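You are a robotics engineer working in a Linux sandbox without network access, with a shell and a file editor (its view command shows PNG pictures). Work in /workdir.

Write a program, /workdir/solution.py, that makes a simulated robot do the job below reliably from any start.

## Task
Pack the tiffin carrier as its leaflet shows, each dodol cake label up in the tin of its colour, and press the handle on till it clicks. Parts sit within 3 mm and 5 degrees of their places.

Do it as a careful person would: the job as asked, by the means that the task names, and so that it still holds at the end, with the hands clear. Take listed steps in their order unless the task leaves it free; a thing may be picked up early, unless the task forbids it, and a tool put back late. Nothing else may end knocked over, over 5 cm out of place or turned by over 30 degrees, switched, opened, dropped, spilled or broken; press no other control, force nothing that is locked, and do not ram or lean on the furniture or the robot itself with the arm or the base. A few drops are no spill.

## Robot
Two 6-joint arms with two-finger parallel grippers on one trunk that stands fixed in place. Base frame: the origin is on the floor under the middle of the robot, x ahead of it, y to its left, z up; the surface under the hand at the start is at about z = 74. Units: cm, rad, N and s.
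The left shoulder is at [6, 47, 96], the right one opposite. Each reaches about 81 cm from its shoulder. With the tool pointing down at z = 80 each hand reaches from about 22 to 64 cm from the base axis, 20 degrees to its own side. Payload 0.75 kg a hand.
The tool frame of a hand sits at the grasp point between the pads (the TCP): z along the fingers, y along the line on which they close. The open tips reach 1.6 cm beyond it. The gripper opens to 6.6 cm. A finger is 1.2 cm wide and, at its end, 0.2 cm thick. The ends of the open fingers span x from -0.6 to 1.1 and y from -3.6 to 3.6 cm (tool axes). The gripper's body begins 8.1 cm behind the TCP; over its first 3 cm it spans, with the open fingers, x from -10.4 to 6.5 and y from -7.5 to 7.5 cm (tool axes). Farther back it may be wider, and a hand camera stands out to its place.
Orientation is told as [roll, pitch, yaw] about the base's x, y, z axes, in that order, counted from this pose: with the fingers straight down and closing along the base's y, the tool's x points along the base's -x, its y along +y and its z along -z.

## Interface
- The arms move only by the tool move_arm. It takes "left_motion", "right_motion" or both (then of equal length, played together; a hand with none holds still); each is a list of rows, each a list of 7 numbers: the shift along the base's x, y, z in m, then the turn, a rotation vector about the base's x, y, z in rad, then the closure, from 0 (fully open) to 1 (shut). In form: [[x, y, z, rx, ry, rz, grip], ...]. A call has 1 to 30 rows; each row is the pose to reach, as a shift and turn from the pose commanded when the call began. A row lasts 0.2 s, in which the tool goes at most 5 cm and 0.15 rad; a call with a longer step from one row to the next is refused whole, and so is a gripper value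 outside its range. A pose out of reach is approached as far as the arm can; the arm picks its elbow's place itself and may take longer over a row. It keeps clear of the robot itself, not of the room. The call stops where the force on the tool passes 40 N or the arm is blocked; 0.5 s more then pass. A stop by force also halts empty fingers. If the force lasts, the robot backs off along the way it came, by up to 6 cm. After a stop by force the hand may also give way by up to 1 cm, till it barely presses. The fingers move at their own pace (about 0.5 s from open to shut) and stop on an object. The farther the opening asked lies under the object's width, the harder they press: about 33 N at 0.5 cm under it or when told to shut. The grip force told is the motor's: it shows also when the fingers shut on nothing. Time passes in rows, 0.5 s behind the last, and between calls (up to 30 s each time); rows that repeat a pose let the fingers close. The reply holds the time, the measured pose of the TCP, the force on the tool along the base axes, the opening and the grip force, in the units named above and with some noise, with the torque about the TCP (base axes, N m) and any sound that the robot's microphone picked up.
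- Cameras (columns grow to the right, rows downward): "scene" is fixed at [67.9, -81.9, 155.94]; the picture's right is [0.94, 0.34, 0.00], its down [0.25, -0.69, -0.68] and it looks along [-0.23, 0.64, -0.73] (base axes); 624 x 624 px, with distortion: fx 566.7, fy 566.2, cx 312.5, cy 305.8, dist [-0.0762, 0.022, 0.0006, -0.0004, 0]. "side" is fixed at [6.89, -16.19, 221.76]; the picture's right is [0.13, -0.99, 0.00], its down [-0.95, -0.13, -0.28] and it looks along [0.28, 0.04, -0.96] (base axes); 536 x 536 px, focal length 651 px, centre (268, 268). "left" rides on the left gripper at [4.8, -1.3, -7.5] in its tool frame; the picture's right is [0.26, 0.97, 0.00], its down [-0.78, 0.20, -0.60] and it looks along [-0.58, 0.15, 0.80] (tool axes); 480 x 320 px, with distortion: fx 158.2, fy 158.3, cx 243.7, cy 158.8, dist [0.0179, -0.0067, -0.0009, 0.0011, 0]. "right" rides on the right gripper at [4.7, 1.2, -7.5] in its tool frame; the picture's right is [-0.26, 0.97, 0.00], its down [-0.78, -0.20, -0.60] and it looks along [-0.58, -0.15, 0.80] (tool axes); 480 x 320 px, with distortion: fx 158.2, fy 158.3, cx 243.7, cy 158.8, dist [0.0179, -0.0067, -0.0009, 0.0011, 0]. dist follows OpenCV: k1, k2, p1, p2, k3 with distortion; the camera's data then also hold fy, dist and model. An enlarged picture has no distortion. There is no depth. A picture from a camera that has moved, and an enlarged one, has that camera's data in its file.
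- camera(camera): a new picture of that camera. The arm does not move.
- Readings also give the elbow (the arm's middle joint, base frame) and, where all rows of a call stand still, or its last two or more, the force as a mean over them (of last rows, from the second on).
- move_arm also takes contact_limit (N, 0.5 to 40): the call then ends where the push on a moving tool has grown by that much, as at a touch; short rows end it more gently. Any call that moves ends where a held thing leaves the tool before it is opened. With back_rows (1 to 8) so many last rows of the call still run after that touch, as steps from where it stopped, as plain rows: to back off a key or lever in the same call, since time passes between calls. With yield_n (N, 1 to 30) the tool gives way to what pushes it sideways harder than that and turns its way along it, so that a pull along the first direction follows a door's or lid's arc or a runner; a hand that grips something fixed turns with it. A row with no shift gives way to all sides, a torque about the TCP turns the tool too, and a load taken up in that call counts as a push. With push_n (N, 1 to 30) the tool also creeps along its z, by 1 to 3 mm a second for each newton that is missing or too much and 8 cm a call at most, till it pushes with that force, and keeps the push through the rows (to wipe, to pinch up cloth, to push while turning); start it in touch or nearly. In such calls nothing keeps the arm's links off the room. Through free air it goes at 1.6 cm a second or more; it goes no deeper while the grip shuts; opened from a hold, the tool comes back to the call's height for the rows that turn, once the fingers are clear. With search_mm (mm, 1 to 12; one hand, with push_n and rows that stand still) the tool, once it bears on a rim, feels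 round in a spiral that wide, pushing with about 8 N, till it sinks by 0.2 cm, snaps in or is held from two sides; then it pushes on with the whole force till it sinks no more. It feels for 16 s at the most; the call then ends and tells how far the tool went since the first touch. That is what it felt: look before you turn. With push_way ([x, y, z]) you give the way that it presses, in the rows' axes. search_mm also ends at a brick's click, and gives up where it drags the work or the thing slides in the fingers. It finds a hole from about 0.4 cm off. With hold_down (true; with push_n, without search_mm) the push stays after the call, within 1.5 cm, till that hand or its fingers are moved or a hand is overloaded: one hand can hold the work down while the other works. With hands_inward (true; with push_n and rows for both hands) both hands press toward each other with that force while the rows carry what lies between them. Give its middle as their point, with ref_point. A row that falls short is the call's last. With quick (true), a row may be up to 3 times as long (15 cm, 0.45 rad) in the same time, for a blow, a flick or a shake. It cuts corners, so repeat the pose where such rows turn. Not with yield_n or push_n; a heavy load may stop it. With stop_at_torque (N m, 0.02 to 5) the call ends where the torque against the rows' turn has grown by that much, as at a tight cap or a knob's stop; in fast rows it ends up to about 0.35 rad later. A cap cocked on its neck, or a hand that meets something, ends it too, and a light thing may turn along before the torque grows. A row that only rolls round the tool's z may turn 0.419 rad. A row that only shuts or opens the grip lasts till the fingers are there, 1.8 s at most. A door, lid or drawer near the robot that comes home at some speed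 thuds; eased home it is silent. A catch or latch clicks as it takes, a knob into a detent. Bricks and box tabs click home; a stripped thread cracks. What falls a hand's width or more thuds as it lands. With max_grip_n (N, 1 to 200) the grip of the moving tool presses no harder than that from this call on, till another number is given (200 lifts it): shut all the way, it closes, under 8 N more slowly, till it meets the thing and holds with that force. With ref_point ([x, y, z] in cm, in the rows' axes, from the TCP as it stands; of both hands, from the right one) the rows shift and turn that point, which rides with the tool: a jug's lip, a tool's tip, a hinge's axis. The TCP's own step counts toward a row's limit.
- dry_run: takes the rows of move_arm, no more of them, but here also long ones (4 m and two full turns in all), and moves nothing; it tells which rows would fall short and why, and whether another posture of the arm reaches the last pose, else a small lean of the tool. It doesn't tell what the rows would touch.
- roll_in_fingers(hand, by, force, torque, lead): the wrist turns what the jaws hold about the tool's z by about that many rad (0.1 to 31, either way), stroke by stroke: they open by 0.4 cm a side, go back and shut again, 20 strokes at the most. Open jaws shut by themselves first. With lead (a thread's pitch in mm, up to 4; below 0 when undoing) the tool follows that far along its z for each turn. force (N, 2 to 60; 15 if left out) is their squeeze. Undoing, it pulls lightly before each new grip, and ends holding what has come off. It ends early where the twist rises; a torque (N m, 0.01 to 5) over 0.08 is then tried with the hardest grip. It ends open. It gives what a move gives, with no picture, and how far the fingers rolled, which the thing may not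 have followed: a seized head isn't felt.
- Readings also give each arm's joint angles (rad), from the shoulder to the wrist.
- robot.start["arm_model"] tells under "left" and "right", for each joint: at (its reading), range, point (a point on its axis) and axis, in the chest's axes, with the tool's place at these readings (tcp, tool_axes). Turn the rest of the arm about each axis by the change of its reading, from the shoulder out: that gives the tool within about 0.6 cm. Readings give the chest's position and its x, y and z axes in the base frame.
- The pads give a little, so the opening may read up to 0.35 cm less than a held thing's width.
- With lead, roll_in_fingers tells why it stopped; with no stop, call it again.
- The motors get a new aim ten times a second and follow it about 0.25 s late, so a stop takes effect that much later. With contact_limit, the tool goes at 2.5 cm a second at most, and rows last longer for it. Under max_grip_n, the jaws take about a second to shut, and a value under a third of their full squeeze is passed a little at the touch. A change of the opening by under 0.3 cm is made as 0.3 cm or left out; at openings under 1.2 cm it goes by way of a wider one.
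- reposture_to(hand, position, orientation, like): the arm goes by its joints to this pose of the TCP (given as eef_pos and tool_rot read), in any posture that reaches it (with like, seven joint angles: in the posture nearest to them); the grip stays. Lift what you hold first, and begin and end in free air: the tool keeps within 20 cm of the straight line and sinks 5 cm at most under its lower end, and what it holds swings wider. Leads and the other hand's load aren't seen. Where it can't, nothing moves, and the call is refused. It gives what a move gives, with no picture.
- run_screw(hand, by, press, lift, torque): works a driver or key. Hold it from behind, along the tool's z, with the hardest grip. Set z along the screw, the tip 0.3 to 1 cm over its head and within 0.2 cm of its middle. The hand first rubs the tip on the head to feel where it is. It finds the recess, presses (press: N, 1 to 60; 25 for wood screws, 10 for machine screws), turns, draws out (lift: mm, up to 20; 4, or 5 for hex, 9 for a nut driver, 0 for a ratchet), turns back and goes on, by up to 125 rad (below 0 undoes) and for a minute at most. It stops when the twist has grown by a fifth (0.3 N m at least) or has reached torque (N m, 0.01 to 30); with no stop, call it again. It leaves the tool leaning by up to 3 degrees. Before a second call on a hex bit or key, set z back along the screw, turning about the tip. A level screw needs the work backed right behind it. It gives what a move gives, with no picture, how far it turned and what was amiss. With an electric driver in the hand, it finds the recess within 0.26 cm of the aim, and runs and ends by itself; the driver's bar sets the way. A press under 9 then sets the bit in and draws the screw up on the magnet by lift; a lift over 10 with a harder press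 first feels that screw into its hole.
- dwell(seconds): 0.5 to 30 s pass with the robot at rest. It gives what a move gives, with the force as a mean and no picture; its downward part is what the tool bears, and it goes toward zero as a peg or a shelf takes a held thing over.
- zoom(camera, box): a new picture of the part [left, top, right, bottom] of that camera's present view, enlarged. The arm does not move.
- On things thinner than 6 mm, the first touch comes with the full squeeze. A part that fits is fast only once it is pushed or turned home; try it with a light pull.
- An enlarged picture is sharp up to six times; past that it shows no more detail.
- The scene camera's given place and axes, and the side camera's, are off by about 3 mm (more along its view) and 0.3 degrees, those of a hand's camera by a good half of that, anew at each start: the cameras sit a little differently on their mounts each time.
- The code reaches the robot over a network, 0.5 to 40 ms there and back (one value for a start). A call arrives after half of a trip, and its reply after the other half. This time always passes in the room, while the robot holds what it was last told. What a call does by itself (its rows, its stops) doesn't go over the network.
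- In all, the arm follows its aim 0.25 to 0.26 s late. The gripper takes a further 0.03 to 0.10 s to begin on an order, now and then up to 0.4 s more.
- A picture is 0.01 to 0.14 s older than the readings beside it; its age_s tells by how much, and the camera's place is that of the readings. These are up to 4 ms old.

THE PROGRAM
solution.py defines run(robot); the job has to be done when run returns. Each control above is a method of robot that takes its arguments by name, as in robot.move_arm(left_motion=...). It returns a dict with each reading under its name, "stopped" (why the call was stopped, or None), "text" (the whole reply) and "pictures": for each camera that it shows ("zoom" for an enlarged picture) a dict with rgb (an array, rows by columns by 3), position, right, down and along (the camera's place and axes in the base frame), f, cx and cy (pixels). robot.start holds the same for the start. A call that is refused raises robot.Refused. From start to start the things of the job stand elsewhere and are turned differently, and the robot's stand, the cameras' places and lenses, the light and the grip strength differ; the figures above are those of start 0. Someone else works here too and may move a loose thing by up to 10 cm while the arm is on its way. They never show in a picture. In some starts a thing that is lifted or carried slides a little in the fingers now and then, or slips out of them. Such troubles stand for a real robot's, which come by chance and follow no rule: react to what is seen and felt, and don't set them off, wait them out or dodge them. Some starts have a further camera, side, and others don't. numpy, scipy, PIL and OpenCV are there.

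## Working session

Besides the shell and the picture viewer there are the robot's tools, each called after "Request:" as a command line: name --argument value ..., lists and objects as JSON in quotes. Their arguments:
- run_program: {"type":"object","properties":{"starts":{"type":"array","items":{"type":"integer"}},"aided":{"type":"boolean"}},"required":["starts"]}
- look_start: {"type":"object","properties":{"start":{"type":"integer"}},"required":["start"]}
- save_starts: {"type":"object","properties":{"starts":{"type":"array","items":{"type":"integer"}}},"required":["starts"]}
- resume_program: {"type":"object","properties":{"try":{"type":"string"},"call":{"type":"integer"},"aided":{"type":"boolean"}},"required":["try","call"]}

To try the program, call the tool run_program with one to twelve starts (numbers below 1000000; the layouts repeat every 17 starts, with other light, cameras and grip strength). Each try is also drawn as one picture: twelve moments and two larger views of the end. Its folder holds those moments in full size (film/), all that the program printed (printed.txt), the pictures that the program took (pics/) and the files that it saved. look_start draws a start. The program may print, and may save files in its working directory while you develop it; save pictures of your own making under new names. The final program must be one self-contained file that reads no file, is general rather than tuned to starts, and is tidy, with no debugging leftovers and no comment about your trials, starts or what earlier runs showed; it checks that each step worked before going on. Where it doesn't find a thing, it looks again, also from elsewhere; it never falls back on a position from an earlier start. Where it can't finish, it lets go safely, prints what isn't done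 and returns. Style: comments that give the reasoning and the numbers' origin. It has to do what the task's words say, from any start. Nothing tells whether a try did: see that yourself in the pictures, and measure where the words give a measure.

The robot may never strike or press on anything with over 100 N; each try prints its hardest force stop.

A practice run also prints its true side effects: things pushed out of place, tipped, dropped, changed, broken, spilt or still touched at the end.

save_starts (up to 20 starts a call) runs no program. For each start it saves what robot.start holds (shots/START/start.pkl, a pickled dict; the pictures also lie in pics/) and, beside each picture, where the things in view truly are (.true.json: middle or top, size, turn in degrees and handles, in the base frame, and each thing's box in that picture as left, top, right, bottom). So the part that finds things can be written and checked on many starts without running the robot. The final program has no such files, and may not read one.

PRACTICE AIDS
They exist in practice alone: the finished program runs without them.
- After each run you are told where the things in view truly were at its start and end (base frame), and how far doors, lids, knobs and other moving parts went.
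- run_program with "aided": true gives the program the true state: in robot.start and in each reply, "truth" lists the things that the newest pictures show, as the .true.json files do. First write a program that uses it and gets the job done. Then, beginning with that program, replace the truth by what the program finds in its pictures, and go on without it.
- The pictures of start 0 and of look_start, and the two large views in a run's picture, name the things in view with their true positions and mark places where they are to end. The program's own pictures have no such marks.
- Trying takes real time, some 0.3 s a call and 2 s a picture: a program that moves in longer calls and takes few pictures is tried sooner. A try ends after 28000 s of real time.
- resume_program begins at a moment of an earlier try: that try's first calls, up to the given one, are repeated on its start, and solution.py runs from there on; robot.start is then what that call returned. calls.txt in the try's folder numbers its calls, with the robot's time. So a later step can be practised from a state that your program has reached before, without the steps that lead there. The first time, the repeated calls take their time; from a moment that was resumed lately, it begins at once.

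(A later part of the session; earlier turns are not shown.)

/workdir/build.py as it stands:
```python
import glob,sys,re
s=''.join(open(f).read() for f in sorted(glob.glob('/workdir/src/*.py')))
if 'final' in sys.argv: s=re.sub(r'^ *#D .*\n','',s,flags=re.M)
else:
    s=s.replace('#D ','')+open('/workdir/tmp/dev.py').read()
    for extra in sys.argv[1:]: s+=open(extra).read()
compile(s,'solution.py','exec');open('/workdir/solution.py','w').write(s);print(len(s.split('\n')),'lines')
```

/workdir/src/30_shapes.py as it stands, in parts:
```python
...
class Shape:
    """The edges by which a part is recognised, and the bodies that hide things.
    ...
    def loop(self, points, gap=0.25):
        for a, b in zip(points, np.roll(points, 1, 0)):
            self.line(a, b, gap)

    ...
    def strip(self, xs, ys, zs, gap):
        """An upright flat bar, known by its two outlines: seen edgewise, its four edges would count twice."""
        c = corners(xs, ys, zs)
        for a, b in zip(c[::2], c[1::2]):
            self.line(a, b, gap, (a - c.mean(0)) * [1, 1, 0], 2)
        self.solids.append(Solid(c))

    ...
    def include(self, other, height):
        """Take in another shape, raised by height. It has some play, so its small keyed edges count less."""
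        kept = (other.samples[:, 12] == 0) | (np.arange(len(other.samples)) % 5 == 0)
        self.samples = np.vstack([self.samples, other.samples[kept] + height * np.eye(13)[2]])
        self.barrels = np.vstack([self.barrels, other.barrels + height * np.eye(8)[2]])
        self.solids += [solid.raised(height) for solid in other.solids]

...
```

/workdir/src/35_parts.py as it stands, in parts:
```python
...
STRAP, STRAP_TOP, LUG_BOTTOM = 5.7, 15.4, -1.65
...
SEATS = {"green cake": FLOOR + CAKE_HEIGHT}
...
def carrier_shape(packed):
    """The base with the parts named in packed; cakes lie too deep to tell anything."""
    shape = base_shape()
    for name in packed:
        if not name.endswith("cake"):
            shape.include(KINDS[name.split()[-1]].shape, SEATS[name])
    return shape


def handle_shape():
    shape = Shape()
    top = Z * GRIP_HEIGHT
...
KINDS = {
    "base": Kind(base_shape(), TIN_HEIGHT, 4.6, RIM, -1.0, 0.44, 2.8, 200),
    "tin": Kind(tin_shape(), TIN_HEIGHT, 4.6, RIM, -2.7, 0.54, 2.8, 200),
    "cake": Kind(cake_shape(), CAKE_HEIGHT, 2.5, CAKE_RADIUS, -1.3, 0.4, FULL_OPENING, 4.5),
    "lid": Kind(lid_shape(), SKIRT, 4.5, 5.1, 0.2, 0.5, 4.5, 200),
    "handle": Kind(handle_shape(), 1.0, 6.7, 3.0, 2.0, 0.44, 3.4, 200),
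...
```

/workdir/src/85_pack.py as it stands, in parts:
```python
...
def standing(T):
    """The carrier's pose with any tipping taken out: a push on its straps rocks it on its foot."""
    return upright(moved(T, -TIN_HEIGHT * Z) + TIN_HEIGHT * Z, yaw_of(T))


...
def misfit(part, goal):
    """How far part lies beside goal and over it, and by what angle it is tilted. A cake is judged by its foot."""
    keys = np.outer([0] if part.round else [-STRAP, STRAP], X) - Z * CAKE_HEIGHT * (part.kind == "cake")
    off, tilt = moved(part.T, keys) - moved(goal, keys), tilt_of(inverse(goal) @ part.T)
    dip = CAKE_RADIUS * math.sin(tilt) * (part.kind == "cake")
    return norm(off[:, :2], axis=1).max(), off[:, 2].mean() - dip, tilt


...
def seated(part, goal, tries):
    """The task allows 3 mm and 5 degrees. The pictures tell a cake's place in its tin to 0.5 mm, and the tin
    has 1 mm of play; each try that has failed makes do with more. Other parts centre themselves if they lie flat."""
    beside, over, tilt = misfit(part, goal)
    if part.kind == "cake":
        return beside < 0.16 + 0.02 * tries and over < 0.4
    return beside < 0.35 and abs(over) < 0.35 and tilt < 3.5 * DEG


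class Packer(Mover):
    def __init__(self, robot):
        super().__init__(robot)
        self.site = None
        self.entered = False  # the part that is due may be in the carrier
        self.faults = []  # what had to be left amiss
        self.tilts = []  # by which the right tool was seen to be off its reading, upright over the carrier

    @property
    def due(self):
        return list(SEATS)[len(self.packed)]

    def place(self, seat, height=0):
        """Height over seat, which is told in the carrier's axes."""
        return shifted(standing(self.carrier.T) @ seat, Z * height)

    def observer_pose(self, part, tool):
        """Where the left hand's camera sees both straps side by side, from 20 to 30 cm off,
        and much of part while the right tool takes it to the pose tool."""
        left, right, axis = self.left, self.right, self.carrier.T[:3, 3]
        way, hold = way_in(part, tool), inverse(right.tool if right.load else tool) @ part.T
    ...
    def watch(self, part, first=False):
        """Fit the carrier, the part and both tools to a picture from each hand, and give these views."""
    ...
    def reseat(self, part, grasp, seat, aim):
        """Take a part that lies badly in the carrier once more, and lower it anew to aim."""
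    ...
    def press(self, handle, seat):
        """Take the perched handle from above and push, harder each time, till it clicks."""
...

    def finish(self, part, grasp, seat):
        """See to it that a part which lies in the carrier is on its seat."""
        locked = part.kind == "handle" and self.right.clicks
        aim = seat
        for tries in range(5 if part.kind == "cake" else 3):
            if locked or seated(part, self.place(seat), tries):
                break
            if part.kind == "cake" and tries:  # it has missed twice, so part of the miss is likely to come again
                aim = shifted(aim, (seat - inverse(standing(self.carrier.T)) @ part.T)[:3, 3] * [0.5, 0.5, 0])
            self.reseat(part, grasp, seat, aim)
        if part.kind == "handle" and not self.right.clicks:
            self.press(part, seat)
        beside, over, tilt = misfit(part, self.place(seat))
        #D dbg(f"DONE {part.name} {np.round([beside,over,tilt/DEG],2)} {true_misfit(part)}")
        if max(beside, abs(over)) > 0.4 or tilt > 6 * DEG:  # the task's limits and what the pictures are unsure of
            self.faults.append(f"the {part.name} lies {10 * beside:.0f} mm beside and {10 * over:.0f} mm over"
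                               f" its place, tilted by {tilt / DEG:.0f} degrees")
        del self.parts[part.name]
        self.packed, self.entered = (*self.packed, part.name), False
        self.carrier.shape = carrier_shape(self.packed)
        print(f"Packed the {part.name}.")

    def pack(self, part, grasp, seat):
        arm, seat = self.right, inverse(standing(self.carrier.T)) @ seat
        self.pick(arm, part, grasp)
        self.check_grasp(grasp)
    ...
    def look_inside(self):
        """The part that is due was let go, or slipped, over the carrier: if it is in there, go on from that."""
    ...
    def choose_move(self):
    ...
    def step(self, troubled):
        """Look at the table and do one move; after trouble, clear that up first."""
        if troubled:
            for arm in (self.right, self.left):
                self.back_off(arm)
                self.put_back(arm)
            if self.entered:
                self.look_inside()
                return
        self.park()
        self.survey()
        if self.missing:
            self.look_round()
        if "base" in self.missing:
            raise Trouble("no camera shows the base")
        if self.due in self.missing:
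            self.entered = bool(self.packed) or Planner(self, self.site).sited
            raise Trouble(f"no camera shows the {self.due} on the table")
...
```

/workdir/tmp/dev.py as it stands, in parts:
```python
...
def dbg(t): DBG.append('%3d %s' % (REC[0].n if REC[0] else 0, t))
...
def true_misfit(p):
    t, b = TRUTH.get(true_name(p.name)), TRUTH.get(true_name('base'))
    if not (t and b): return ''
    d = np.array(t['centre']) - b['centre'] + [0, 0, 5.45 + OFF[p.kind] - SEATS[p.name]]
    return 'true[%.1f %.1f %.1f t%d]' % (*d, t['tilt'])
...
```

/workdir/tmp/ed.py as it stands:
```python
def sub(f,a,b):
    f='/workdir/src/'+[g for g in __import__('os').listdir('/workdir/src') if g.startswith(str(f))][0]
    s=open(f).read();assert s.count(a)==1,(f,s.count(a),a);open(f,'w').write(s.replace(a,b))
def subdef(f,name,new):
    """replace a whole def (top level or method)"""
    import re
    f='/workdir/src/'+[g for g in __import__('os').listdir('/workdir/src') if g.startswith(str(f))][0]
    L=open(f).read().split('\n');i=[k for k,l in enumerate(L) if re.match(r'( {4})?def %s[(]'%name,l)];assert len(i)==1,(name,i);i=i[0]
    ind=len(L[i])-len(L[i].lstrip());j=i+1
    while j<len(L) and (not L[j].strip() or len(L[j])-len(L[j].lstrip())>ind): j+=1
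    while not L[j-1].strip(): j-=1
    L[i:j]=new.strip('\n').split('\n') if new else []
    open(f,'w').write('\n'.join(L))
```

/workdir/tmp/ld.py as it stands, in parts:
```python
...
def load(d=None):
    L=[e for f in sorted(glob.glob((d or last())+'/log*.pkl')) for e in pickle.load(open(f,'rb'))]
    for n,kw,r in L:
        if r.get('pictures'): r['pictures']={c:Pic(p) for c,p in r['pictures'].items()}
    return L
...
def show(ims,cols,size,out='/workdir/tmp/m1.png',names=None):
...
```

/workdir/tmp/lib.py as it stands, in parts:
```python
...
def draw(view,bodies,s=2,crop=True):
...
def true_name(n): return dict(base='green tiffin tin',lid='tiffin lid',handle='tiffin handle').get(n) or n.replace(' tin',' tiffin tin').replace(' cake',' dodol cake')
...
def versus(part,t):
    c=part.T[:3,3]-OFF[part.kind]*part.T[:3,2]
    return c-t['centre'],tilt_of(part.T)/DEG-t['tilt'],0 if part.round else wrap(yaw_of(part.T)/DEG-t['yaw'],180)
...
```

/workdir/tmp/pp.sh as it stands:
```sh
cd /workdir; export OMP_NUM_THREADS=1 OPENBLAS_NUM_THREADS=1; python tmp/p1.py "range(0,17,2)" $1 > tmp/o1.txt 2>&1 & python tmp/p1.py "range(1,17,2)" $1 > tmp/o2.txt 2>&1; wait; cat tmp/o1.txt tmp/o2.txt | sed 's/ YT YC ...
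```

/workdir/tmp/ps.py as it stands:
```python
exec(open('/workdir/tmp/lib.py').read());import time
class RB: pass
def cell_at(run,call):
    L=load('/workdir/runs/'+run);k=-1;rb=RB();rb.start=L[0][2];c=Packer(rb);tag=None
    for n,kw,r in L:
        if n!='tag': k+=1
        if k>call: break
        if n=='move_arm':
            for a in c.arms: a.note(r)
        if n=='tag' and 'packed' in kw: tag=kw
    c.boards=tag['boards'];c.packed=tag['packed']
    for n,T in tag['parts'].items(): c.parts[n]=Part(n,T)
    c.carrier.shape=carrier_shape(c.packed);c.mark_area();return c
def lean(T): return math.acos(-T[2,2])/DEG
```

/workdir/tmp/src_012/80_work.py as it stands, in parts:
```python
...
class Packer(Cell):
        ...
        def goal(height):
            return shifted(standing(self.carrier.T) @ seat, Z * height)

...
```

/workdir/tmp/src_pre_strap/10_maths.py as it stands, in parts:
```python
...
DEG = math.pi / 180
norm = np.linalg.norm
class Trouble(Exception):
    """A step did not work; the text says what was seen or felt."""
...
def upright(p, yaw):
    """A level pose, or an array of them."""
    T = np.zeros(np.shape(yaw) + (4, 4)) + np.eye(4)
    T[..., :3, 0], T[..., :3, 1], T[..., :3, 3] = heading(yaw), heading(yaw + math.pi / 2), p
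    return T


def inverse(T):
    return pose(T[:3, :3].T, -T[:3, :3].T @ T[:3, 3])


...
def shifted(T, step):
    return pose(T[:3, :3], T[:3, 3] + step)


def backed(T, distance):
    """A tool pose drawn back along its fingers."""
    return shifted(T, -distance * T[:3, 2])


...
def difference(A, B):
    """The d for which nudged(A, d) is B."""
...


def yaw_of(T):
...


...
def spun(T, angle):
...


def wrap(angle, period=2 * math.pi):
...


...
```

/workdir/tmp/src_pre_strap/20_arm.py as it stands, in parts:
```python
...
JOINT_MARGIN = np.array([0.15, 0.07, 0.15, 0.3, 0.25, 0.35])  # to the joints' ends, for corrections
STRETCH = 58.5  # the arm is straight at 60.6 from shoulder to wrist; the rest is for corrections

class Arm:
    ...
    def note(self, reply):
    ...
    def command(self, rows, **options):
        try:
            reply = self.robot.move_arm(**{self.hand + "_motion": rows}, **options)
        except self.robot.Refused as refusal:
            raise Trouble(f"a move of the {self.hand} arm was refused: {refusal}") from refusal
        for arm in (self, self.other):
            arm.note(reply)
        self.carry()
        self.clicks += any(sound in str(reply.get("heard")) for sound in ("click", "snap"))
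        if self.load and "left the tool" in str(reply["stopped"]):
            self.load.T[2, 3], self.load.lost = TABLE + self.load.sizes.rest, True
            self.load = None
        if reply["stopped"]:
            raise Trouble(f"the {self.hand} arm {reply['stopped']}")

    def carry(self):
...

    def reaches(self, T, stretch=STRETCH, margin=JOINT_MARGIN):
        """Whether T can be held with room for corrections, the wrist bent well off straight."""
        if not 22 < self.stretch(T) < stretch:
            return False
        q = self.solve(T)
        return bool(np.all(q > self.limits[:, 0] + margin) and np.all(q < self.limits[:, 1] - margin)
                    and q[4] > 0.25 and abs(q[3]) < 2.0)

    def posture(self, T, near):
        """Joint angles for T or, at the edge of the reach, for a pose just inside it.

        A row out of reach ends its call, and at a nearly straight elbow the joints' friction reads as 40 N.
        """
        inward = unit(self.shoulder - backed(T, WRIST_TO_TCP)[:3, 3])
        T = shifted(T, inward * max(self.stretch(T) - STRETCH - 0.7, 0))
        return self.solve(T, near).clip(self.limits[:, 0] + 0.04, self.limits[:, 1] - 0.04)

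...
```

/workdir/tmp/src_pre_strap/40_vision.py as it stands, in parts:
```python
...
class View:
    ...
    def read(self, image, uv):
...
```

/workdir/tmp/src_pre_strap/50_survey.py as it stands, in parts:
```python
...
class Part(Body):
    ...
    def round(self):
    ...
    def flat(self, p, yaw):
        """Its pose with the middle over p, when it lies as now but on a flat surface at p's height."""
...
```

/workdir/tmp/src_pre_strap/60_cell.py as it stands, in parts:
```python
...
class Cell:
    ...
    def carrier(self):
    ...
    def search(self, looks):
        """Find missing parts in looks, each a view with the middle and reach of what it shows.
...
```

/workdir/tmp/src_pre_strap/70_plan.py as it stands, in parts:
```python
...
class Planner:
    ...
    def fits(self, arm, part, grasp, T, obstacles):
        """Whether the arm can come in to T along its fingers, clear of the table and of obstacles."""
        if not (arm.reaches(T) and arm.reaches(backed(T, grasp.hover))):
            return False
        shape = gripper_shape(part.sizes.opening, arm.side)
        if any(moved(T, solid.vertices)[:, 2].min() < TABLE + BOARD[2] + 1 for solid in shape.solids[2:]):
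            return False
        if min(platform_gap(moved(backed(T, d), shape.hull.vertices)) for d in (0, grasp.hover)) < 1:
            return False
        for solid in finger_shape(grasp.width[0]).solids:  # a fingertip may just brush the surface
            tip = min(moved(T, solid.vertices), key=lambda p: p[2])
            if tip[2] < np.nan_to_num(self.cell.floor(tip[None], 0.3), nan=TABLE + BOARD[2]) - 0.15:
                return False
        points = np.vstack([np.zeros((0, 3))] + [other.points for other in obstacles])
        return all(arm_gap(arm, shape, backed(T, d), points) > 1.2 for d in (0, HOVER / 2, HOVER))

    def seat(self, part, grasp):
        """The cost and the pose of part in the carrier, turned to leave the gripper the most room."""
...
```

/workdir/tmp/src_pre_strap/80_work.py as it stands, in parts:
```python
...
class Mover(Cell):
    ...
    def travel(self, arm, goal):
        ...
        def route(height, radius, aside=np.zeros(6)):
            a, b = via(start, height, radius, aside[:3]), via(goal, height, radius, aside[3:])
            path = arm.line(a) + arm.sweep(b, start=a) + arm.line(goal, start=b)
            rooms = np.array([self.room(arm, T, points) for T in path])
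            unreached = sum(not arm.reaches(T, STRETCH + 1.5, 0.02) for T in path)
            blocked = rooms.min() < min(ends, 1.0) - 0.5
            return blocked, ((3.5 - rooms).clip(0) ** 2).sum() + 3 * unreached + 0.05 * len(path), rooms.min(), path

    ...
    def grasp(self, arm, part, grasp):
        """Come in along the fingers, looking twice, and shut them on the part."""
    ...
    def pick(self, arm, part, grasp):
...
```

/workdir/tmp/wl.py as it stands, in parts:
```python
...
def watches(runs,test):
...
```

View /workdir/tmp/m1.png

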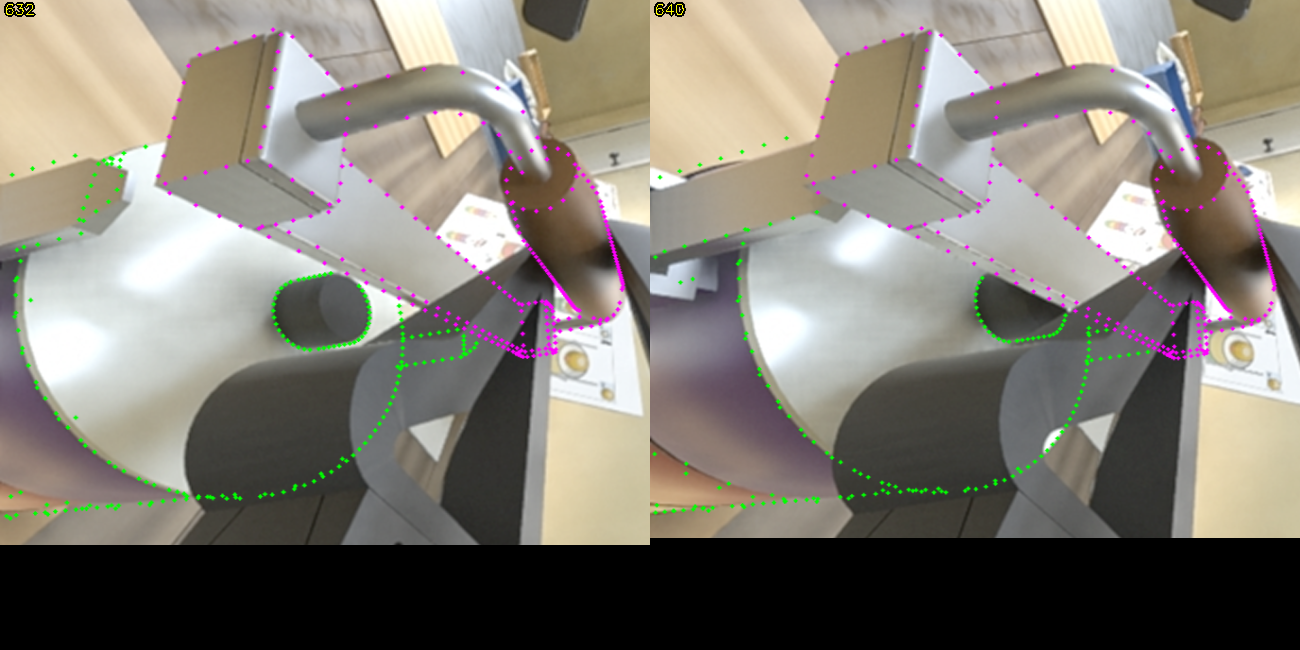

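```bash
cd /workdir; cat tmp/mk.py | cut -c1-240; cat tmp/hw2.py | cut -c1-260; cat tmp/hb.sh
```

```text
# mk.py RUN... : collects the watches into tmp/W/*.pkl
exec(open('/workdir/tmp/lib.py').read());import os
os.makedirs('/workdir/tmp/W',exist_ok=True)
for run in sys.argv[1:]:
    L=load('/workdir/runs/'+run);k=-1;Zs=[];packed=();out=[];o=6.6;shut=False;lo=6.6
    for n,kw,r in L:
        if n!='tag': k+=1
        if n=='zoom': Zs.append(r['pictures']['zoom'])
        if n=='move_arm':
            o,lo=r['right_opening'],r['left_opening'];last=r
            if 'right_motion' in kw: shut=kw['right_motion'][-1][6]==1
        if n=='tag' and 'packed' in kw: packed=kw['packed']
        if n=='tag' and kw['name']=='watch':
            out.append(dict(kw,run=run,call=k,packed=packed,pics=Zs[-2:],o=o,lo=lo,shut=shut,t=kw['truth'][true_name(kw['pname'])],u=kw['truth'][true_name('base')]))
    for k in range(0,len(out),50): pickle.dump(out[k:k+50],open(f'/workdir/tmp/W/{run}.{k//50}.pkl','wb'))
# hw2.py RUN : replays the watches of a W set with the present code (env KIND filters, YAW perturbs)
import os
exec(open('/workdir/tmp/lib.py').read().replace(".replace('#D return','return')",".replace('#D dbg_watch','dbg_watch')"))
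exec(open('/workdir/tmp/wl.py').read().split('\n',1)[1]);import time
if os.environ.get('PATCH'): exec(open(os.environ['PATCH']).read())
class RB:
    start=pickle.load(open(sorted(glob.glob('/workdir/shots/*/start.pkl'))[0],'rb'));q=[]
    def zoom(s,**kw): return dict(pictures=dict(zoom=s.q.pop(0)))
c=Packer(RB());rng=np.random.default_rng(int(os.environ.get('SEED',0)));R={};t0=time.time();prev=None;SC=[];a=c.right;lerr=np.zeros(6)
IMS=[]
def fmt(d): return '(%.2f %.2f %.2f|%.1f %.1f %.1f)' % (*d[:3], *(d[3:] / DEG))
def dbg_watch(free,poses,scores,fits):
    global sc,FITS;sc=scores;FITS=fits
for w in watches([sys.argv[1]],lambda w:True):
    a.mount=inverse(w['tool'])@w['near'];a.read=camera_pose(w['pics'][1])@inverse(a.mount);a.opening=w['o']
    if not re.search(os.environ.get('KIND',''),w['pname']):
        if w['pname'] in('green cake','yellow cake','yellow tin'): c.tilts.append(difference(a.read,w['tool'])[3:5])
        continue
    if os.environ.get('NOANCHOR'): c.tilts=[]
    lread=camera_pose(w['pics'][0])@inverse(c.left.mount);c.left.opening=w['lo']
    first=prev is None or prev['pname']!=w['pname'] or norm(lread-c.left.read)>.05 or w['call']-prev['call']>30;c.left.read=lread;prev=w;t,u=w['t'],w['u']
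    if first:
        c.packed=w['packed'];p=Part(w['pname'],w['part']);b=Part('base',standing(w['carrier']));b.shape=carrier_shape(c.packed);c.parts={'base':b,p.name:p};free=False
        b.T=spun(b.T,(wrap(u['yaw']-yaw_of(b.T)/DEG,180)+rng.normal()*1.5)*DEG)
        a.error=difference(a.read,w['tool'])+rng.normal(size=6)*[.3,.3,.2,.015,.015,.01];c.left.error=np.zeros(6);a.hold=inverse(w['tool'])@w['part']
        a.error[5]+=float(os.environ.get('YAW',0))*DEG*rng.choice([-1,1])*(not p.round)
    if not w['shut'] and not free: p.T=upright(b.T[:3,3]+Z*SEATS[p.name],yaw_of(p.T));free=True
    if w['shut'] and free: a.hold=inverse(a.tool)@p.T;free=False
    a.load=None if free else p;a.carry();RB.q=list(w['pics'])
    try: VV=c.watch(p,first)
    except Trouble as e: print(w['call'],'LOST',str(e)[-10:],end='; ');continue
    e=versus(p,t)[0]-versus(b,u)[0];ye=0 if p.round else wrap(versus(p,t)[2]-versus(b,u)[2],180)
    R.setdefault(p.kind+'*'*free,[]).append([norm(e[:2]),ye]);SC.append(sc)
    if str(w['call']) in os.environ.get('DRAW','').split():
        IMS+=[draw(v,[b,p],2) for v in VV];print('\n',w['call'],'tilt',(a.error[3:]/DEG).round(1),'anchor',(np.median(c.tilts,0)/DEG).round(1),'left',fmt(c.left.error),'live',fmt(difference(c.left.read,w['far']@inverse(c.left.mount))),'c%.1f'%(tilt_of(b.T)/DEG
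        for s_,P in FITS: print('    ',np.round(s_,2),round(sum(s_),2),(versus(Part(p.name,P[3]),t)[0]-versus(Part('base',P[2]),u)[0]).round(2),(difference(a.read,P[1])[3:]/DEG).round(1))
        show(IMS,4,(330,400) )
    if (norm(e[:2])>.27 or abs(ye)>3.5) and not os.environ.get('Q'):
        print(w['call'],''.join(x[0] for x in p.name.split())+'*'*free,'h%.0f'%w['h'],'%.1f,%.1f'%tuple(e[:2]),'y%.0f'%ye*int(abs(ye)>3),'t%d'%u['tilt']*(u['tilt']>1),end='; ')
pickle.dump(R,open(f'/workdir/tmp/R_{sys.argv[1]}.pkl','wb'))
#!/bin/bash
# hb.sh : hw2 on all sets, pooled
cd /workdir; export OMP_NUM_THREADS=1 OPENBLAS_NUM_THREADS=1; rm -f tmp/R_*.pkl
S=${SETS:-"018_start101 018_start104 018_start107 018_start5012 018_start5033 013_start103 013_start106 013_start108 013_start104 013_start109"}
printf '%s\n' $S | xargs -P2 -I{} sh -c 'o=$(python tmp/hw2.py {} 2>&1 | tail -8); [ -z "$o" ] || echo "{}: $o"' | sed 's/_start/_/' | tr -s ' ' | cut -c1-600
python - <<'P'
import glob,pickle,numpy as np
A={}
for f in glob.glob('/workdir/tmp/R_*.pkl'):
    for m,v in pickle.load(open(f,'rb')).items(): A.setdefault(m,[]).extend(v)
for m,v in sorted(A.items()):
    v=np.array(v);print(m,len(v),'%.3f/%.2f/%.2f'%(np.sqrt((v**2).mean(0))[0],np.percentile(v[:,0],90),v.max(0)[0]),'y%.1f'%np.sqrt((v**2).mean(0))[1]*(m[:3] in('tin','han')),end=' | ')
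print()
P
```

```bash
cd /workdir; cat tmp/wl.py | cut -c1-200; cat > tmp/mk.py <<'E'
# mk.py RUN... : collects the watches into tmp/W/*.pkl
exec(open('/workdir/tmp/lib.py').read());import os
os.makedirs('/workdir/tmp/W',exist_ok=True)
for run in sys.argv[1:]:
    L=load('/workdir/runs/'+run);k=-1;Zs=[];packed=();out=[];shut=False;leftmoved=True
    pickle.dump(L[0][2],open(f'/workdir/tmp/W/start_{run}','wb'))
    for n,kw,r in L:
        if n!='tag': k+=1
        if n=='zoom': Zs.append(r['pictures']['zoom'])
        if n=='move_arm':
            last={a:b for a,b in r.items() if a not in('pictures','truth')}
            if 'right_motion' in kw: shut=kw['right_motion'][-1][6]==1
            else: leftmoved=True
        if n=='tag' and 'packed' in kw: packed=kw['packed']
        if n=='tag' and kw['name']=='watch':
            out.append(dict(kw,run=run,call=k,packed=packed,pics=Zs[-2:],reply=last,first=leftmoved,shut=shut,t=kw['truth'][true_name(kw['pname'])],u=kw['truth'][true_name('base')]));leftmoved=False
    for k in range(0,len(out),40): pickle.dump(out[k:k+40],open(f'/workdir/tmp/W/{run}.{k//40}.pkl','wb'))
E
mkdir -p tmp/Wold; mv tmp/W/* tmp/Wold/; for s in 103 106 107 5001 5006 5010 5014 5030; do python tmp/mk.py 019_start$s; done; ls -la tmp/W | head -8
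cat > tmp/hw2.py <<'E'
# hw2.py RUN : replays the watches of a W set with the present code (env KIND filters, YAW perturbs)
import os
exec(open('/workdir/tmp/lib.py').read().replace(".replace('#D return','return')",".replace('#D dbg_watch','dbg_watch')"))
exec(open('/workdir/tmp/wl.py').read().split('\n',1)[1]);import time
if os.environ.get('PATCH'): exec(open(os.environ['PATCH']).read())
class RB:
    start=pickle.load(open('/workdir/tmp/W/start_'+sys.argv[1],'rb'));q=[]
    def zoom(s,**kw): return dict(pictures=dict(zoom=s.q.pop(0)))
c=Packer(RB());rng=np.random.default_rng(int(os.environ.get('SEED',0)));R={};t0=time.time();SC=[];a=c.right
IMS=[]
def fmt(d): return '(%.2f %.2f %.2f|%.1f %.1f %.1f)' % (*d[:3], *(d[3:] / DEG))
def dbg_watch(free,poses,scores,fits):
    global sc,FITS;sc=scores;FITS=fits
for w in watches([sys.argv[1]],lambda w:True):
    for arm in c.arms: arm.note(w['reply'])
    if not re.search(os.environ.get('KIND',''),w['pname']):
        if w['pname'].endswith('cake'): c.tilts.append(difference(a.read,w['tool'])[3:5])
        continue
    first=w['first'];t,u=w['t'],w['u']
    if first:
        c.packed=w['packed'];p=Part(w['pname'],w['part']);b=Part('base',standing(w['carrier']));b.shape=carrier_shape(c.packed);c.parts={'base':b,p.name:p};free=False
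        b.T=spun(b.T,(wrap(u['yaw']-yaw_of(b.T)/DEG,180)+rng.normal()*1.5)*DEG)
        a.error=difference(a.read,w['tool'])+rng.normal(size=6)*[.3,.3,.2,.015,.015,.01];a.hold=inverse(w['tool'])@w['part']
        c.left.error=difference(c.left.read,w['far']@inverse(c.left.mount))*.5
        a.error[5]+=float(os.environ.get('YAW',0))*DEG*rng.choice([-1,1])*(not p.round)
    if not w['shut'] and not free: p.T=upright(b.T[:3,3]+Z*SEATS[p.name],yaw_of(b.T)+math.pi*round((yaw_of(p.T)-yaw_of(b.T))/math.pi));free=True
    if w['shut'] and free: a.hold=inverse(a.tool)@p.T;free=False
    a.load=None if free else p;a.carry();RB.q=list(w['pics'])
    try: VV=c.watch(p,first)
    except Trouble as e: print(w['call'],'LOST',str(e)[-10:],end='; ');continue
    e=versus(p,t)[0]-versus(b,u)[0];ye=0 if p.round else wrap(versus(p,t)[2]-versus(b,u)[2],180)
    R.setdefault(p.kind+'*'*free,[]).append([norm(e[:2]),ye]);SC.append(sc)
    if str(w['call']) in os.environ.get('DRAW','').split():
        IMS+=[draw(v,[b,p],2) for v in VV]
        for s_,P in FITS: print('    ',np.round(s_,2),round(sum(s_),2),(versus(Part(p.name,P[3]),t)[0]-versus(Part('base',P[2]),u)[0]).round(2),(difference(a.read,P[1])[3:]/DEG).round(1))
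        show(IMS,4,(330,400) if len(IMS)>2 else (650,650))
    if os.environ.get('ALL'): print(w['call'],'%.2f/%.1f'%(norm(e[:2]),ye),end='; ')
    elif (norm(e[:2])>.27 or abs(ye)>3.5) and not os.environ.get('Q'):
        print(w['call'],''.join(x[0] for x in p.name.split())+'*'*free,'h%.0f'%w['h'],'%.1f,%.1f'%tuple(e[:2]),'y%.0f'%ye*int(abs(ye)>3),'t%d'%u['tilt']*(u['tilt']>1),end='; ')
pickle.dump(R,open(f'/workdir/tmp/R_{sys.argv[1]}.pkl','wb'))
E
sed -i 's/^S=.*/S=${SETS:-$(ls tmp\/W | grep ^start_ | cut -c7-)}/' tmp/hb.sh; KIND=handle ALL=1 bash tmp/hb.sh
```

```text
exec(open('/workdir/tmp/lib.py').read());import time,os
def watches(runs,test):
    for run in runs:
        for w in (w for f in sorted(glob.glob(f'/workdir/tmp/W/{run}.*pkl')) for w in pickle.load(open(f,'rb'))):
            w['h']=w['part'][2,3]-w['carrier'][2,3]-SEATS[w['pname']]
            if test(w): yield w
def setup(w):
    c=Part('base',w['carrier']);c.shape=carrier_shape(w['packed']);p=Part(w['pname'],w['part'])
    far=View(w['pics'][0],STILL,None);far.T=far.prior=w['far'];far.mount=np.eye(4)
    near=View(w['pics'][1],TOOL_DOUBT/2,None);near.T=near.prior=w['tool'];near.mount=inverse(w['tool'])@w['near']
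    near.screens.append((finger_shape(round(w['o'],1)),None,.15))
    far,near=far.behind([c,p]),near.behind([c,p]);far.screens.append((gripper_shape(round(w['o'],1),-1),near,.2))
    c.prior,c.doubt=standing(c.T),doubts(.3,.05,.5*DEG,2*DEG);p.prior,p.doubt=p.T,p.doubts(.6,4*DEG)
    return far,near,c,p
def err(w,c,p):
    return versus(p,w['t'])[0]-versus(c,w['u'])[0]
def plot(curves,title,xr=25,size=(220,140)):
    im=np.full((size[1],size[0],3),255,np.uint8);cv2.line(im,(size[0]//2,0),(size[0]//2,size[1]),(0,0,0),1)
    for k in(-10,10): u=int(size[0]/2*(1+k/xr));cv2.line(im,(u,0),(u,size[1]),(200,200,200),1)
    top=max(np.ptp(y) for x,y,c in curves)+1e-6
    for x,y,c in curves: cv2.polylines(im,[np.int32(np.c_[size[0]/2*(1+x/xr),size[1]-5-(y-y.min())/top*(size[1]-22)])],False,c,1,cv2.LINE_AA)
    cv2.putText(im,title+' %.0f'%top,(2,11),0,.36,(0,0,0),1);cv2.rectangle(im,(0,0),(size[0]-1,size[1]-1),(0,0,0),1);return im
total 246556
drwxr-xr-x 2 agent agent     4096 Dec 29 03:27 .
drwxr-xr-x 9 agent agent     4096 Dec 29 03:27 ..
-rw-r--r-- 1 agent agent 18407283 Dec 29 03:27 019_start103.0.pkl
-rw-r--r-- 1 agent agent 18611184 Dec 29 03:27 019_start103.1.pkl
-rw-r--r-- 1 agent agent   961055 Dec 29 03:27 019_start103.2.pkl
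-rw-r--r-- 1 agent agent 17380474 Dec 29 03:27 019_start106.0.pkl
-rw-r--r-- 1 agent agent 14833749 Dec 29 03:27 019_start106.1.pkl
019_103: 808 0.02/0.4; 812 0.08/0.9; 822 0.10/1.1; 828 0.10/1.3; 
019_107: 587 0.20/0.4; 590 0.17/0.6; 596 0.14/1.0; 602 0.14/1.9; 
019_106: 629 0.29/2.0; 632 0.35/2.2; 636 0.34/3.4; 640 0.31/4.0; 646 0.21/2.7; 650 0.23/3.1; 656 0.30/4.0; 664 0.32/4.3; 670 0.17/4.1; 675 0.16/4.2; 682 0.23/5.0; 687 1.05/-1.8; 
019_5001: 682 0.22/2.9; 686 0.04/-0.4; 691 0.21/-1.8; 695 0.22/-2.1; 701 0.10/-0.2; 
019_5006: 650 0.42/0.5; 653 0.16/1.4; 656 0.11/0.8; 660 0.08/0.9; 666 0.07/0.9; 
019_5010: 707 0.10/1.8; 711 0.16/0.9; 715 0.08/0.2; 721 0.14/-0.1; 727 0.09/-0.4; 
019_5014: 636 0.11/-1.4; 639 0.07/-0.7; 642 0.11/-0.8; 648 0.05/-1.0; 
handle 29 0.283/0.34/1.05 y2.1 | handle* 10 0.143/0.21/0.23 y2.4 | 
```

```bash
cd /workdir; cat > tmp/pa.py <<'E'
_cs=carrier_shape
@functools.cache
def carrier_shape(packed):
    shape=copy.copy(_cs(packed));G=float(os.environ.get('G',.1));Z0=float(os.environ.get('Z0',12.4))
    if 'lid' in packed or os.environ.get('EVERY'):
        solids=list(shape.solids)
        shape=Shape();shape.samples,shape.barrels=_cs(packed).samples,_cs(packed).barrels
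        for x in (-STRAP,STRAP):
            shape.strip([x-.15,x+.15],[-.6,.6],[Z0,14.8],G)
            if os.environ.get('TIP'): shape.loop([[x, -0.6, 14.8], [x, -0.25, STRAP_TOP], [x, 0.25, STRAP_TOP], [x, 0.6, 14.8]], G)
        shape.solids=solids
    return shape
E
for g in 0.15 0.07; do for sd in 0 1; do SEED=$sd G=$g PATCH=tmp/pa.py KIND=handle bash tmp/hb.sh; done; done; SEED=1 KIND=handle bash tmp/hb.sh
```

```text
019_106: 687 h h2 -0.7,0.8 ; 
019_5006: 650 h h3 -0.1,0.4 ; 
handle 29 0.257/0.22/1.11 y1.2 | handle* 10 0.129/0.20/0.21 y0.8 | 
handle 29 0.149/0.20/0.25 y1.1 | handle* 10 0.123/0.16/0.19 y0.9 | 
019_106: 629 h h4 -0.0,0.4 ; 632 h h3 0.0,0.4 ; 636 h h2 -0.0,0.3 ; 670 h* h0 0.0,0.0 y4 ; 675 h* h0 0.0,0.1 y4 ; 
019_5001: 701 h* h0 -0.0,0.1 y-5 ; 
019_5006: 650 h h3 -0.2,0.4 ; 
handle 29 0.194/0.33/0.44 y1.2 | handle* 10 0.103/0.15/0.17 y2.5 | 
handle 29 0.140/0.19/0.26 y1.0 | handle* 10 0.123/0.17/0.18 y0.9 | 
019_106: 632 h h3 0.1,0.3 ; 636 h h2 0.0,0.3 y3 ; 640 h h2 0.1,0.3 y4 ; 646 h* h0 0.1,0.2 y4 ; 656 h h0 -0.0,0.3 y4 ; 664 h h1 -0.0,0.3 y4 ; 670 h* h0 0.0,0.2 y4 ; 675 h* h0 -0.0,0.2 y4 ; 682 h h0 -0.0,0.2 y5 ; 687 h h2 -0.8,1.0 ; 
handle 29 0.301/0.32/1.25 y2.0 | handle* 10 0.151/0.24/0.24 y2.5 | 
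```

```bash
cd /workdir; time (Q=1 KIND=tin bash tmp/hb.sh; Q=1 G=0.15 EVERY=1 PATCH=tmp/pa.py KIND=tin bash tmp/hb.sh)
```

```text
tin 171 0.126/0.15/0.72 y1.3 | tin* 22 0.071/0.10/0.15 y0.8 | 
tin 171 0.124/0.17/0.56 y2.1 | tin* 22 0.063/0.09/0.12 y0.9 | 
real	8m26.552s
user	14m4.025s
sys	0m2.345s
```

```bash
cd /workdir; grep -h "heard" runs/*/dbg.txt | sed 's/.*heard/heard/; s/ \/ stops.*//' | sort | uniq -c; grep -B3 -h "heard: snap" runs/01[3-9]*/dbg.txt | grep -v "##" | awk '{print $2}' | sort | uniq -c
```

```text
      1 heard()}")
     18 heard: snap
      1 heard: thud / stopped in row 5 (right hand): the held thing left the tool; the commanded pose is now the measured one
      2 heard: thud / stopped in row 7 (right hand): the held thing left the tool; the commanded pose is now the measured one
      1 heard: thud / stopped in row 8 (right hand): the held thing left the tool; the commanded pose is now the measured one
     15 
      1 NOTE
      6 at
      1 err=(0.13
      1 err=(0.24
      1 err=(0.68
      9 opening
     27 press
      1 watch
```

```bash
cd /workdir; cat > tmp/e1.py <<'E'
from ed import *
sub(35,'''            shape.include(KINDS[name.split()[-1]].shape, SEATS[name])
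    return shape
''','''            shape.include(KINDS[name.split()[-1]].shape, SEATS[name])
    if "lid" in packed:  # little of the straps is left to tell their turn by, so their ends count fourfold
        for x in (-STRAP, STRAP):
            shape.strip([x - 0.15, x + 0.15], [-0.6, 0.6], [12.4, 14.8], 0.15)
    return shape
''')
sub(20,'''        self.clicks += any(sound in str(reply.get("heard")) for sound in ("click", "snap"))
''','''        if any(sound in str(reply.get("heard")) for sound in ("click", "snap")):
            self.clicks += 1
            if "push_n" not in options and (not self.load or self.load.kind == "handle"):
                self.load = None  # to move it now would be to move the whole carrier
                raise Trouble("the handle has clicked home before it was pressed")
''')
sub(20,'''    def reaches(self, T, stretch=STRETCH, margin=JOINT_MARGIN):
        """Whether T can be held with room for corrections, the wrist bent well off straight."""''','''    def reaches(self, T, stretch=STRETCH, margin=JOINT_MARGIN, bend=0.25):
        """Whether T can be held with room for corrections, the wrist bent well off straight."""''')
sub(20,'and q[4] > 0.25 and','and q[4] > bend and')
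sub(20,'''.clip(self.limits[:, 0] + 0.04, self.limits[:, 1] - 0.04)''','''.clip(self.limits[:, 0] + WAY_MARGIN, self.limits[:, 1] - WAY_MARGIN)''')
sub(20,'''STRETCH = 58.5 ''','''WAY_MARGIN = np.array([0.04, 0.03, 0.04, 0.04, 0.15, 0.04])  # in passing; the arm's sag bends the wrist the most
STRETCH = 58.5 ''')
sub(80,'arm.reaches(T, STRETCH + 1.5, 0.02)','arm.reaches(T, STRETCH + 1.5, WAY_MARGIN)')
sub(70,'arm.reaches(backed(T, grasp.hover)))','arm.reaches(backed(T, grasp.hover), bend=0.1))')
sub(70,'''for d in (0, grasp.hover)) < 1:''','''for d in (0, grasp.hover)) < 2.5:''')
sub(85,'''    has 1 mm of play; each try that has failed makes do with more. Other parts centre themselves if they lie flat."""''','''    has 1 mm of play; each try that has failed makes do with more. Other parts centre themselves if they lie flat,
    and lugs are either on the straps or 1.6 cm beside them."""''')
sub(85,'''    return beside < 0.35 and abs(over)''','''    return beside < (0.35 if part.round else 0.8) and abs(over)''')
sub(85,'''    def place(self, seat''','''    @property
    def locked(self):
        return self.due == "handle" and self.entered and self.right.clicks > 0

    def place(self, seat''')
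subdef(85,'finish','''    def finish(self, part, grasp, seat):
        """See to it that a part which lies in the carrier is on its seat."""
        aim = seat
        for tries in range(5 if part.kind == "cake" else 3):
            if seated(part, self.place(seat), tries):
                break
            if part.kind == "cake" and tries:  # it has missed twice, so part of the miss is likely to come again
                aim = shifted(aim, (seat - inverse(standing(self.carrier.T)) @ part.T)[:3, 3] * [0.5, 0.5, 0])
            self.reseat(part, grasp, seat, aim)
        if part.kind == "handle":
            self.press(part, seat)
        beside, over, tilt = misfit(part, self.place(seat))
        #D dbg(f"DONE {part.name} {np.round([beside,over,tilt/DEG],2)} {true_misfit(part)}")
        # The task's limits, and what the pictures are unsure of.
        if beside > (0.4 if part.round else 0.8) or abs(over) > 0.4 or tilt > 6 * DEG:
            self.faults.append(f"the {part.name} lies {10 * beside:.0f} mm beside and {10 * over:.0f} mm over"
                               f" its place, tilted by {tilt / DEG:.0f} degrees")
        self.tick_off()

    def tick_off(self):
        print(f"Packed the {self.due}.")
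        del self.parts[self.due]
        self.packed, self.entered = (*self.packed, self.due), False
        self.carrier.shape = carrier_shape(self.packed)
''')
sub(85,'''            if self.entered:
                self.look_inside()
                return
''','''            if self.entered:
                return self.tick_off() if self.locked else self.look_inside()
''')
E
cd tmp; python e1.py; cd ..; grep -n "def finish" -A32 src/85_pack.py | tail -8; sh tmp/pp.sh
```

```text
355-    def pack(self, part, grasp, seat):
356-        arm, seat = self.right, inverse(standing(self.carrier.T)) @ seat
357-        self.pick(arm, part, grasp)
358-        self.check_grasp(grasp)
359-        self.come_over(part, self.tool_for(arm, grasp, self.place(seat)), entry_height(part))
360-        self.check_grasp(grasp)
361-        arm.clicks = 0
362-        self.lower(part, grasp, seat)
0 19s pc:r0(57,-42) base:r10(44,-30) GC yt:l26(45,-4) rt:l14(33,-6) pt:l0(33,-3) HANDLE90
2 38s rc:r14(39,-30) base:r20(54,-34) GC pt:l0(53,18) yt:l0(39,0) rt:l0(39,0) pt:l0(39,1) HANDLE90
4 30s gc:r0(35,-33) lid:r0(35,-12~) base:r19(54,-33) GC yt:l26(47,-3) rt:l26(47,-3) pt:r27(38,-31) HANDLE90
6 34s yc:r14(45,-16) h:r1(43,-5) base:r19(50,-30) GC yt:l26(32,1) rt:l0(32,1) pt:l0(30,-1) PT pc:l0(30,-1) PC LID HANDLE80
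8 20s lid:r0(53,-42) h:r19(28,-11) base:r10(44,-28) GC yt:l14(44,0) rt:l0(41,1) pt:l0(30,4) HANDLE90
10 38s rc:r0(35,-30) pc:r38(47,-10) rc:r0(33,-10) lid:r0(35,-30~) pt:l0(36,22) base:r48(50,-25) GC yt:l0(33,4) rt:l0(33,1) pt:l0(33,-3) HANDLE90
12 26s gc:r0(30,-22) yc:r26(32,-31) h:r19(29,-9) base:r10(44,-25) GC yt:l0(39,-1) rt:l0(39,-1) pt:l0(41,0) HANDLE90
14 27s yc:r26(35,-33) h:r14(37,-1) base:r48(47,-25) GC yt:l27(45,-3) rt:l14(45,-3) pt:l26(45,-3) HANDLE90
16 2s pc:r0(53,-30) base:r10(47,-18) GC yt:l38(33,-3) rt:l0(33,-3) pt:l0(33,-3) HANDLE90
1 31s lid:r0(32,-28) base:r10(50,-34) GC yt:l0(41,0) rt:l0(30,-9) pt:l14(30,-9) h:r12(32,-2) HANDLE70
3 40s yc:r0(36,-21) h:r14(36,-8) pt:l0(39,24) base:r48(50,-22) GC yt:l0(36,3) rt:l0(36,3) pt:l0(36,1) PT pc:r14(36,-33) PC LID HANDLE90
5 24s yc:r38(30,-31) rc:r0(33,-24) base:r19(44,-15) GC yt:l0(29,-1) rt:l0(29,-3) pt:l0(29,-1) HANDLE90
7 13s gc:r0(53,-31) rc:r26(41,-31) base:r10(47,-19) GC yt:l0(32,-1) rt:l0(32,-3) pt:l0(32,-1) HANDLE90
9 5s pc:r0(47,-45) base:r10(50,-31) GC yt:l26(47,-3) rt:l0(36,-1) pt:l0(36,0) HANDLE90
11 4s pc:r0(30,-27) base:r19(42,-15) GC yt:l0(29,3) rt:l0(29,-1) pt:l0(29,-1) HANDLE80
13 26s gc:r48(42,-13) base:r48(53,-31) GC yt:l0(42,1) rt:l0(42,1) pt:l0(33,6) h:r38(31,-2) HANDLE90
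15 19s h:r1(32,-17) base:r10(45,-31) GC yt:l26(42,-6) YT yc:r38(45,-13) YC rt:l0(41,0) pt:l0(32,-3) HANDLE90
```

```bash
cd /workdir; cat > tmp/e1.py <<'E'
from ed import *
sub(85,'''        arm.clicks = 0
        self.lower''','''        self.lower''')
sub(85,'''@ seat
        self.pick(arm, part, grasp)''','''@ seat
        arm.clicks = 0
        self.pick(arm, part, grasp)''')
E
cd tmp; python e1.py; cd ..; cat > tmp/t1.py <<'E'
exec(open('/workdir/tmp/ps.py').read())
c=cell_at('019_start5030',264);c.site=c.carrier.T[:3,3]
m=c.choose_move();print(m.name,m.arm.hand,m.goal[:3,3],lean(c.parts[m.name].T@m.grasp.approach))
E
python tmp/t1.py; python build.py; python -c "
for s in (5000,5002,5004,5005,5007,5009,5011,5013,5016,5017,5018,5022): print(s,s%17,end='; ')"
```

```text
yellow cake left [42.5 -9.  76.6] 47.99512616787704
2472 lines
5000 2; 5002 4; 5004 6; 5005 7; 5007 9; 5009 11; 5011 13; 5013 15; 5016 1; 5017 2; 5018 3; 5022 7; 
```

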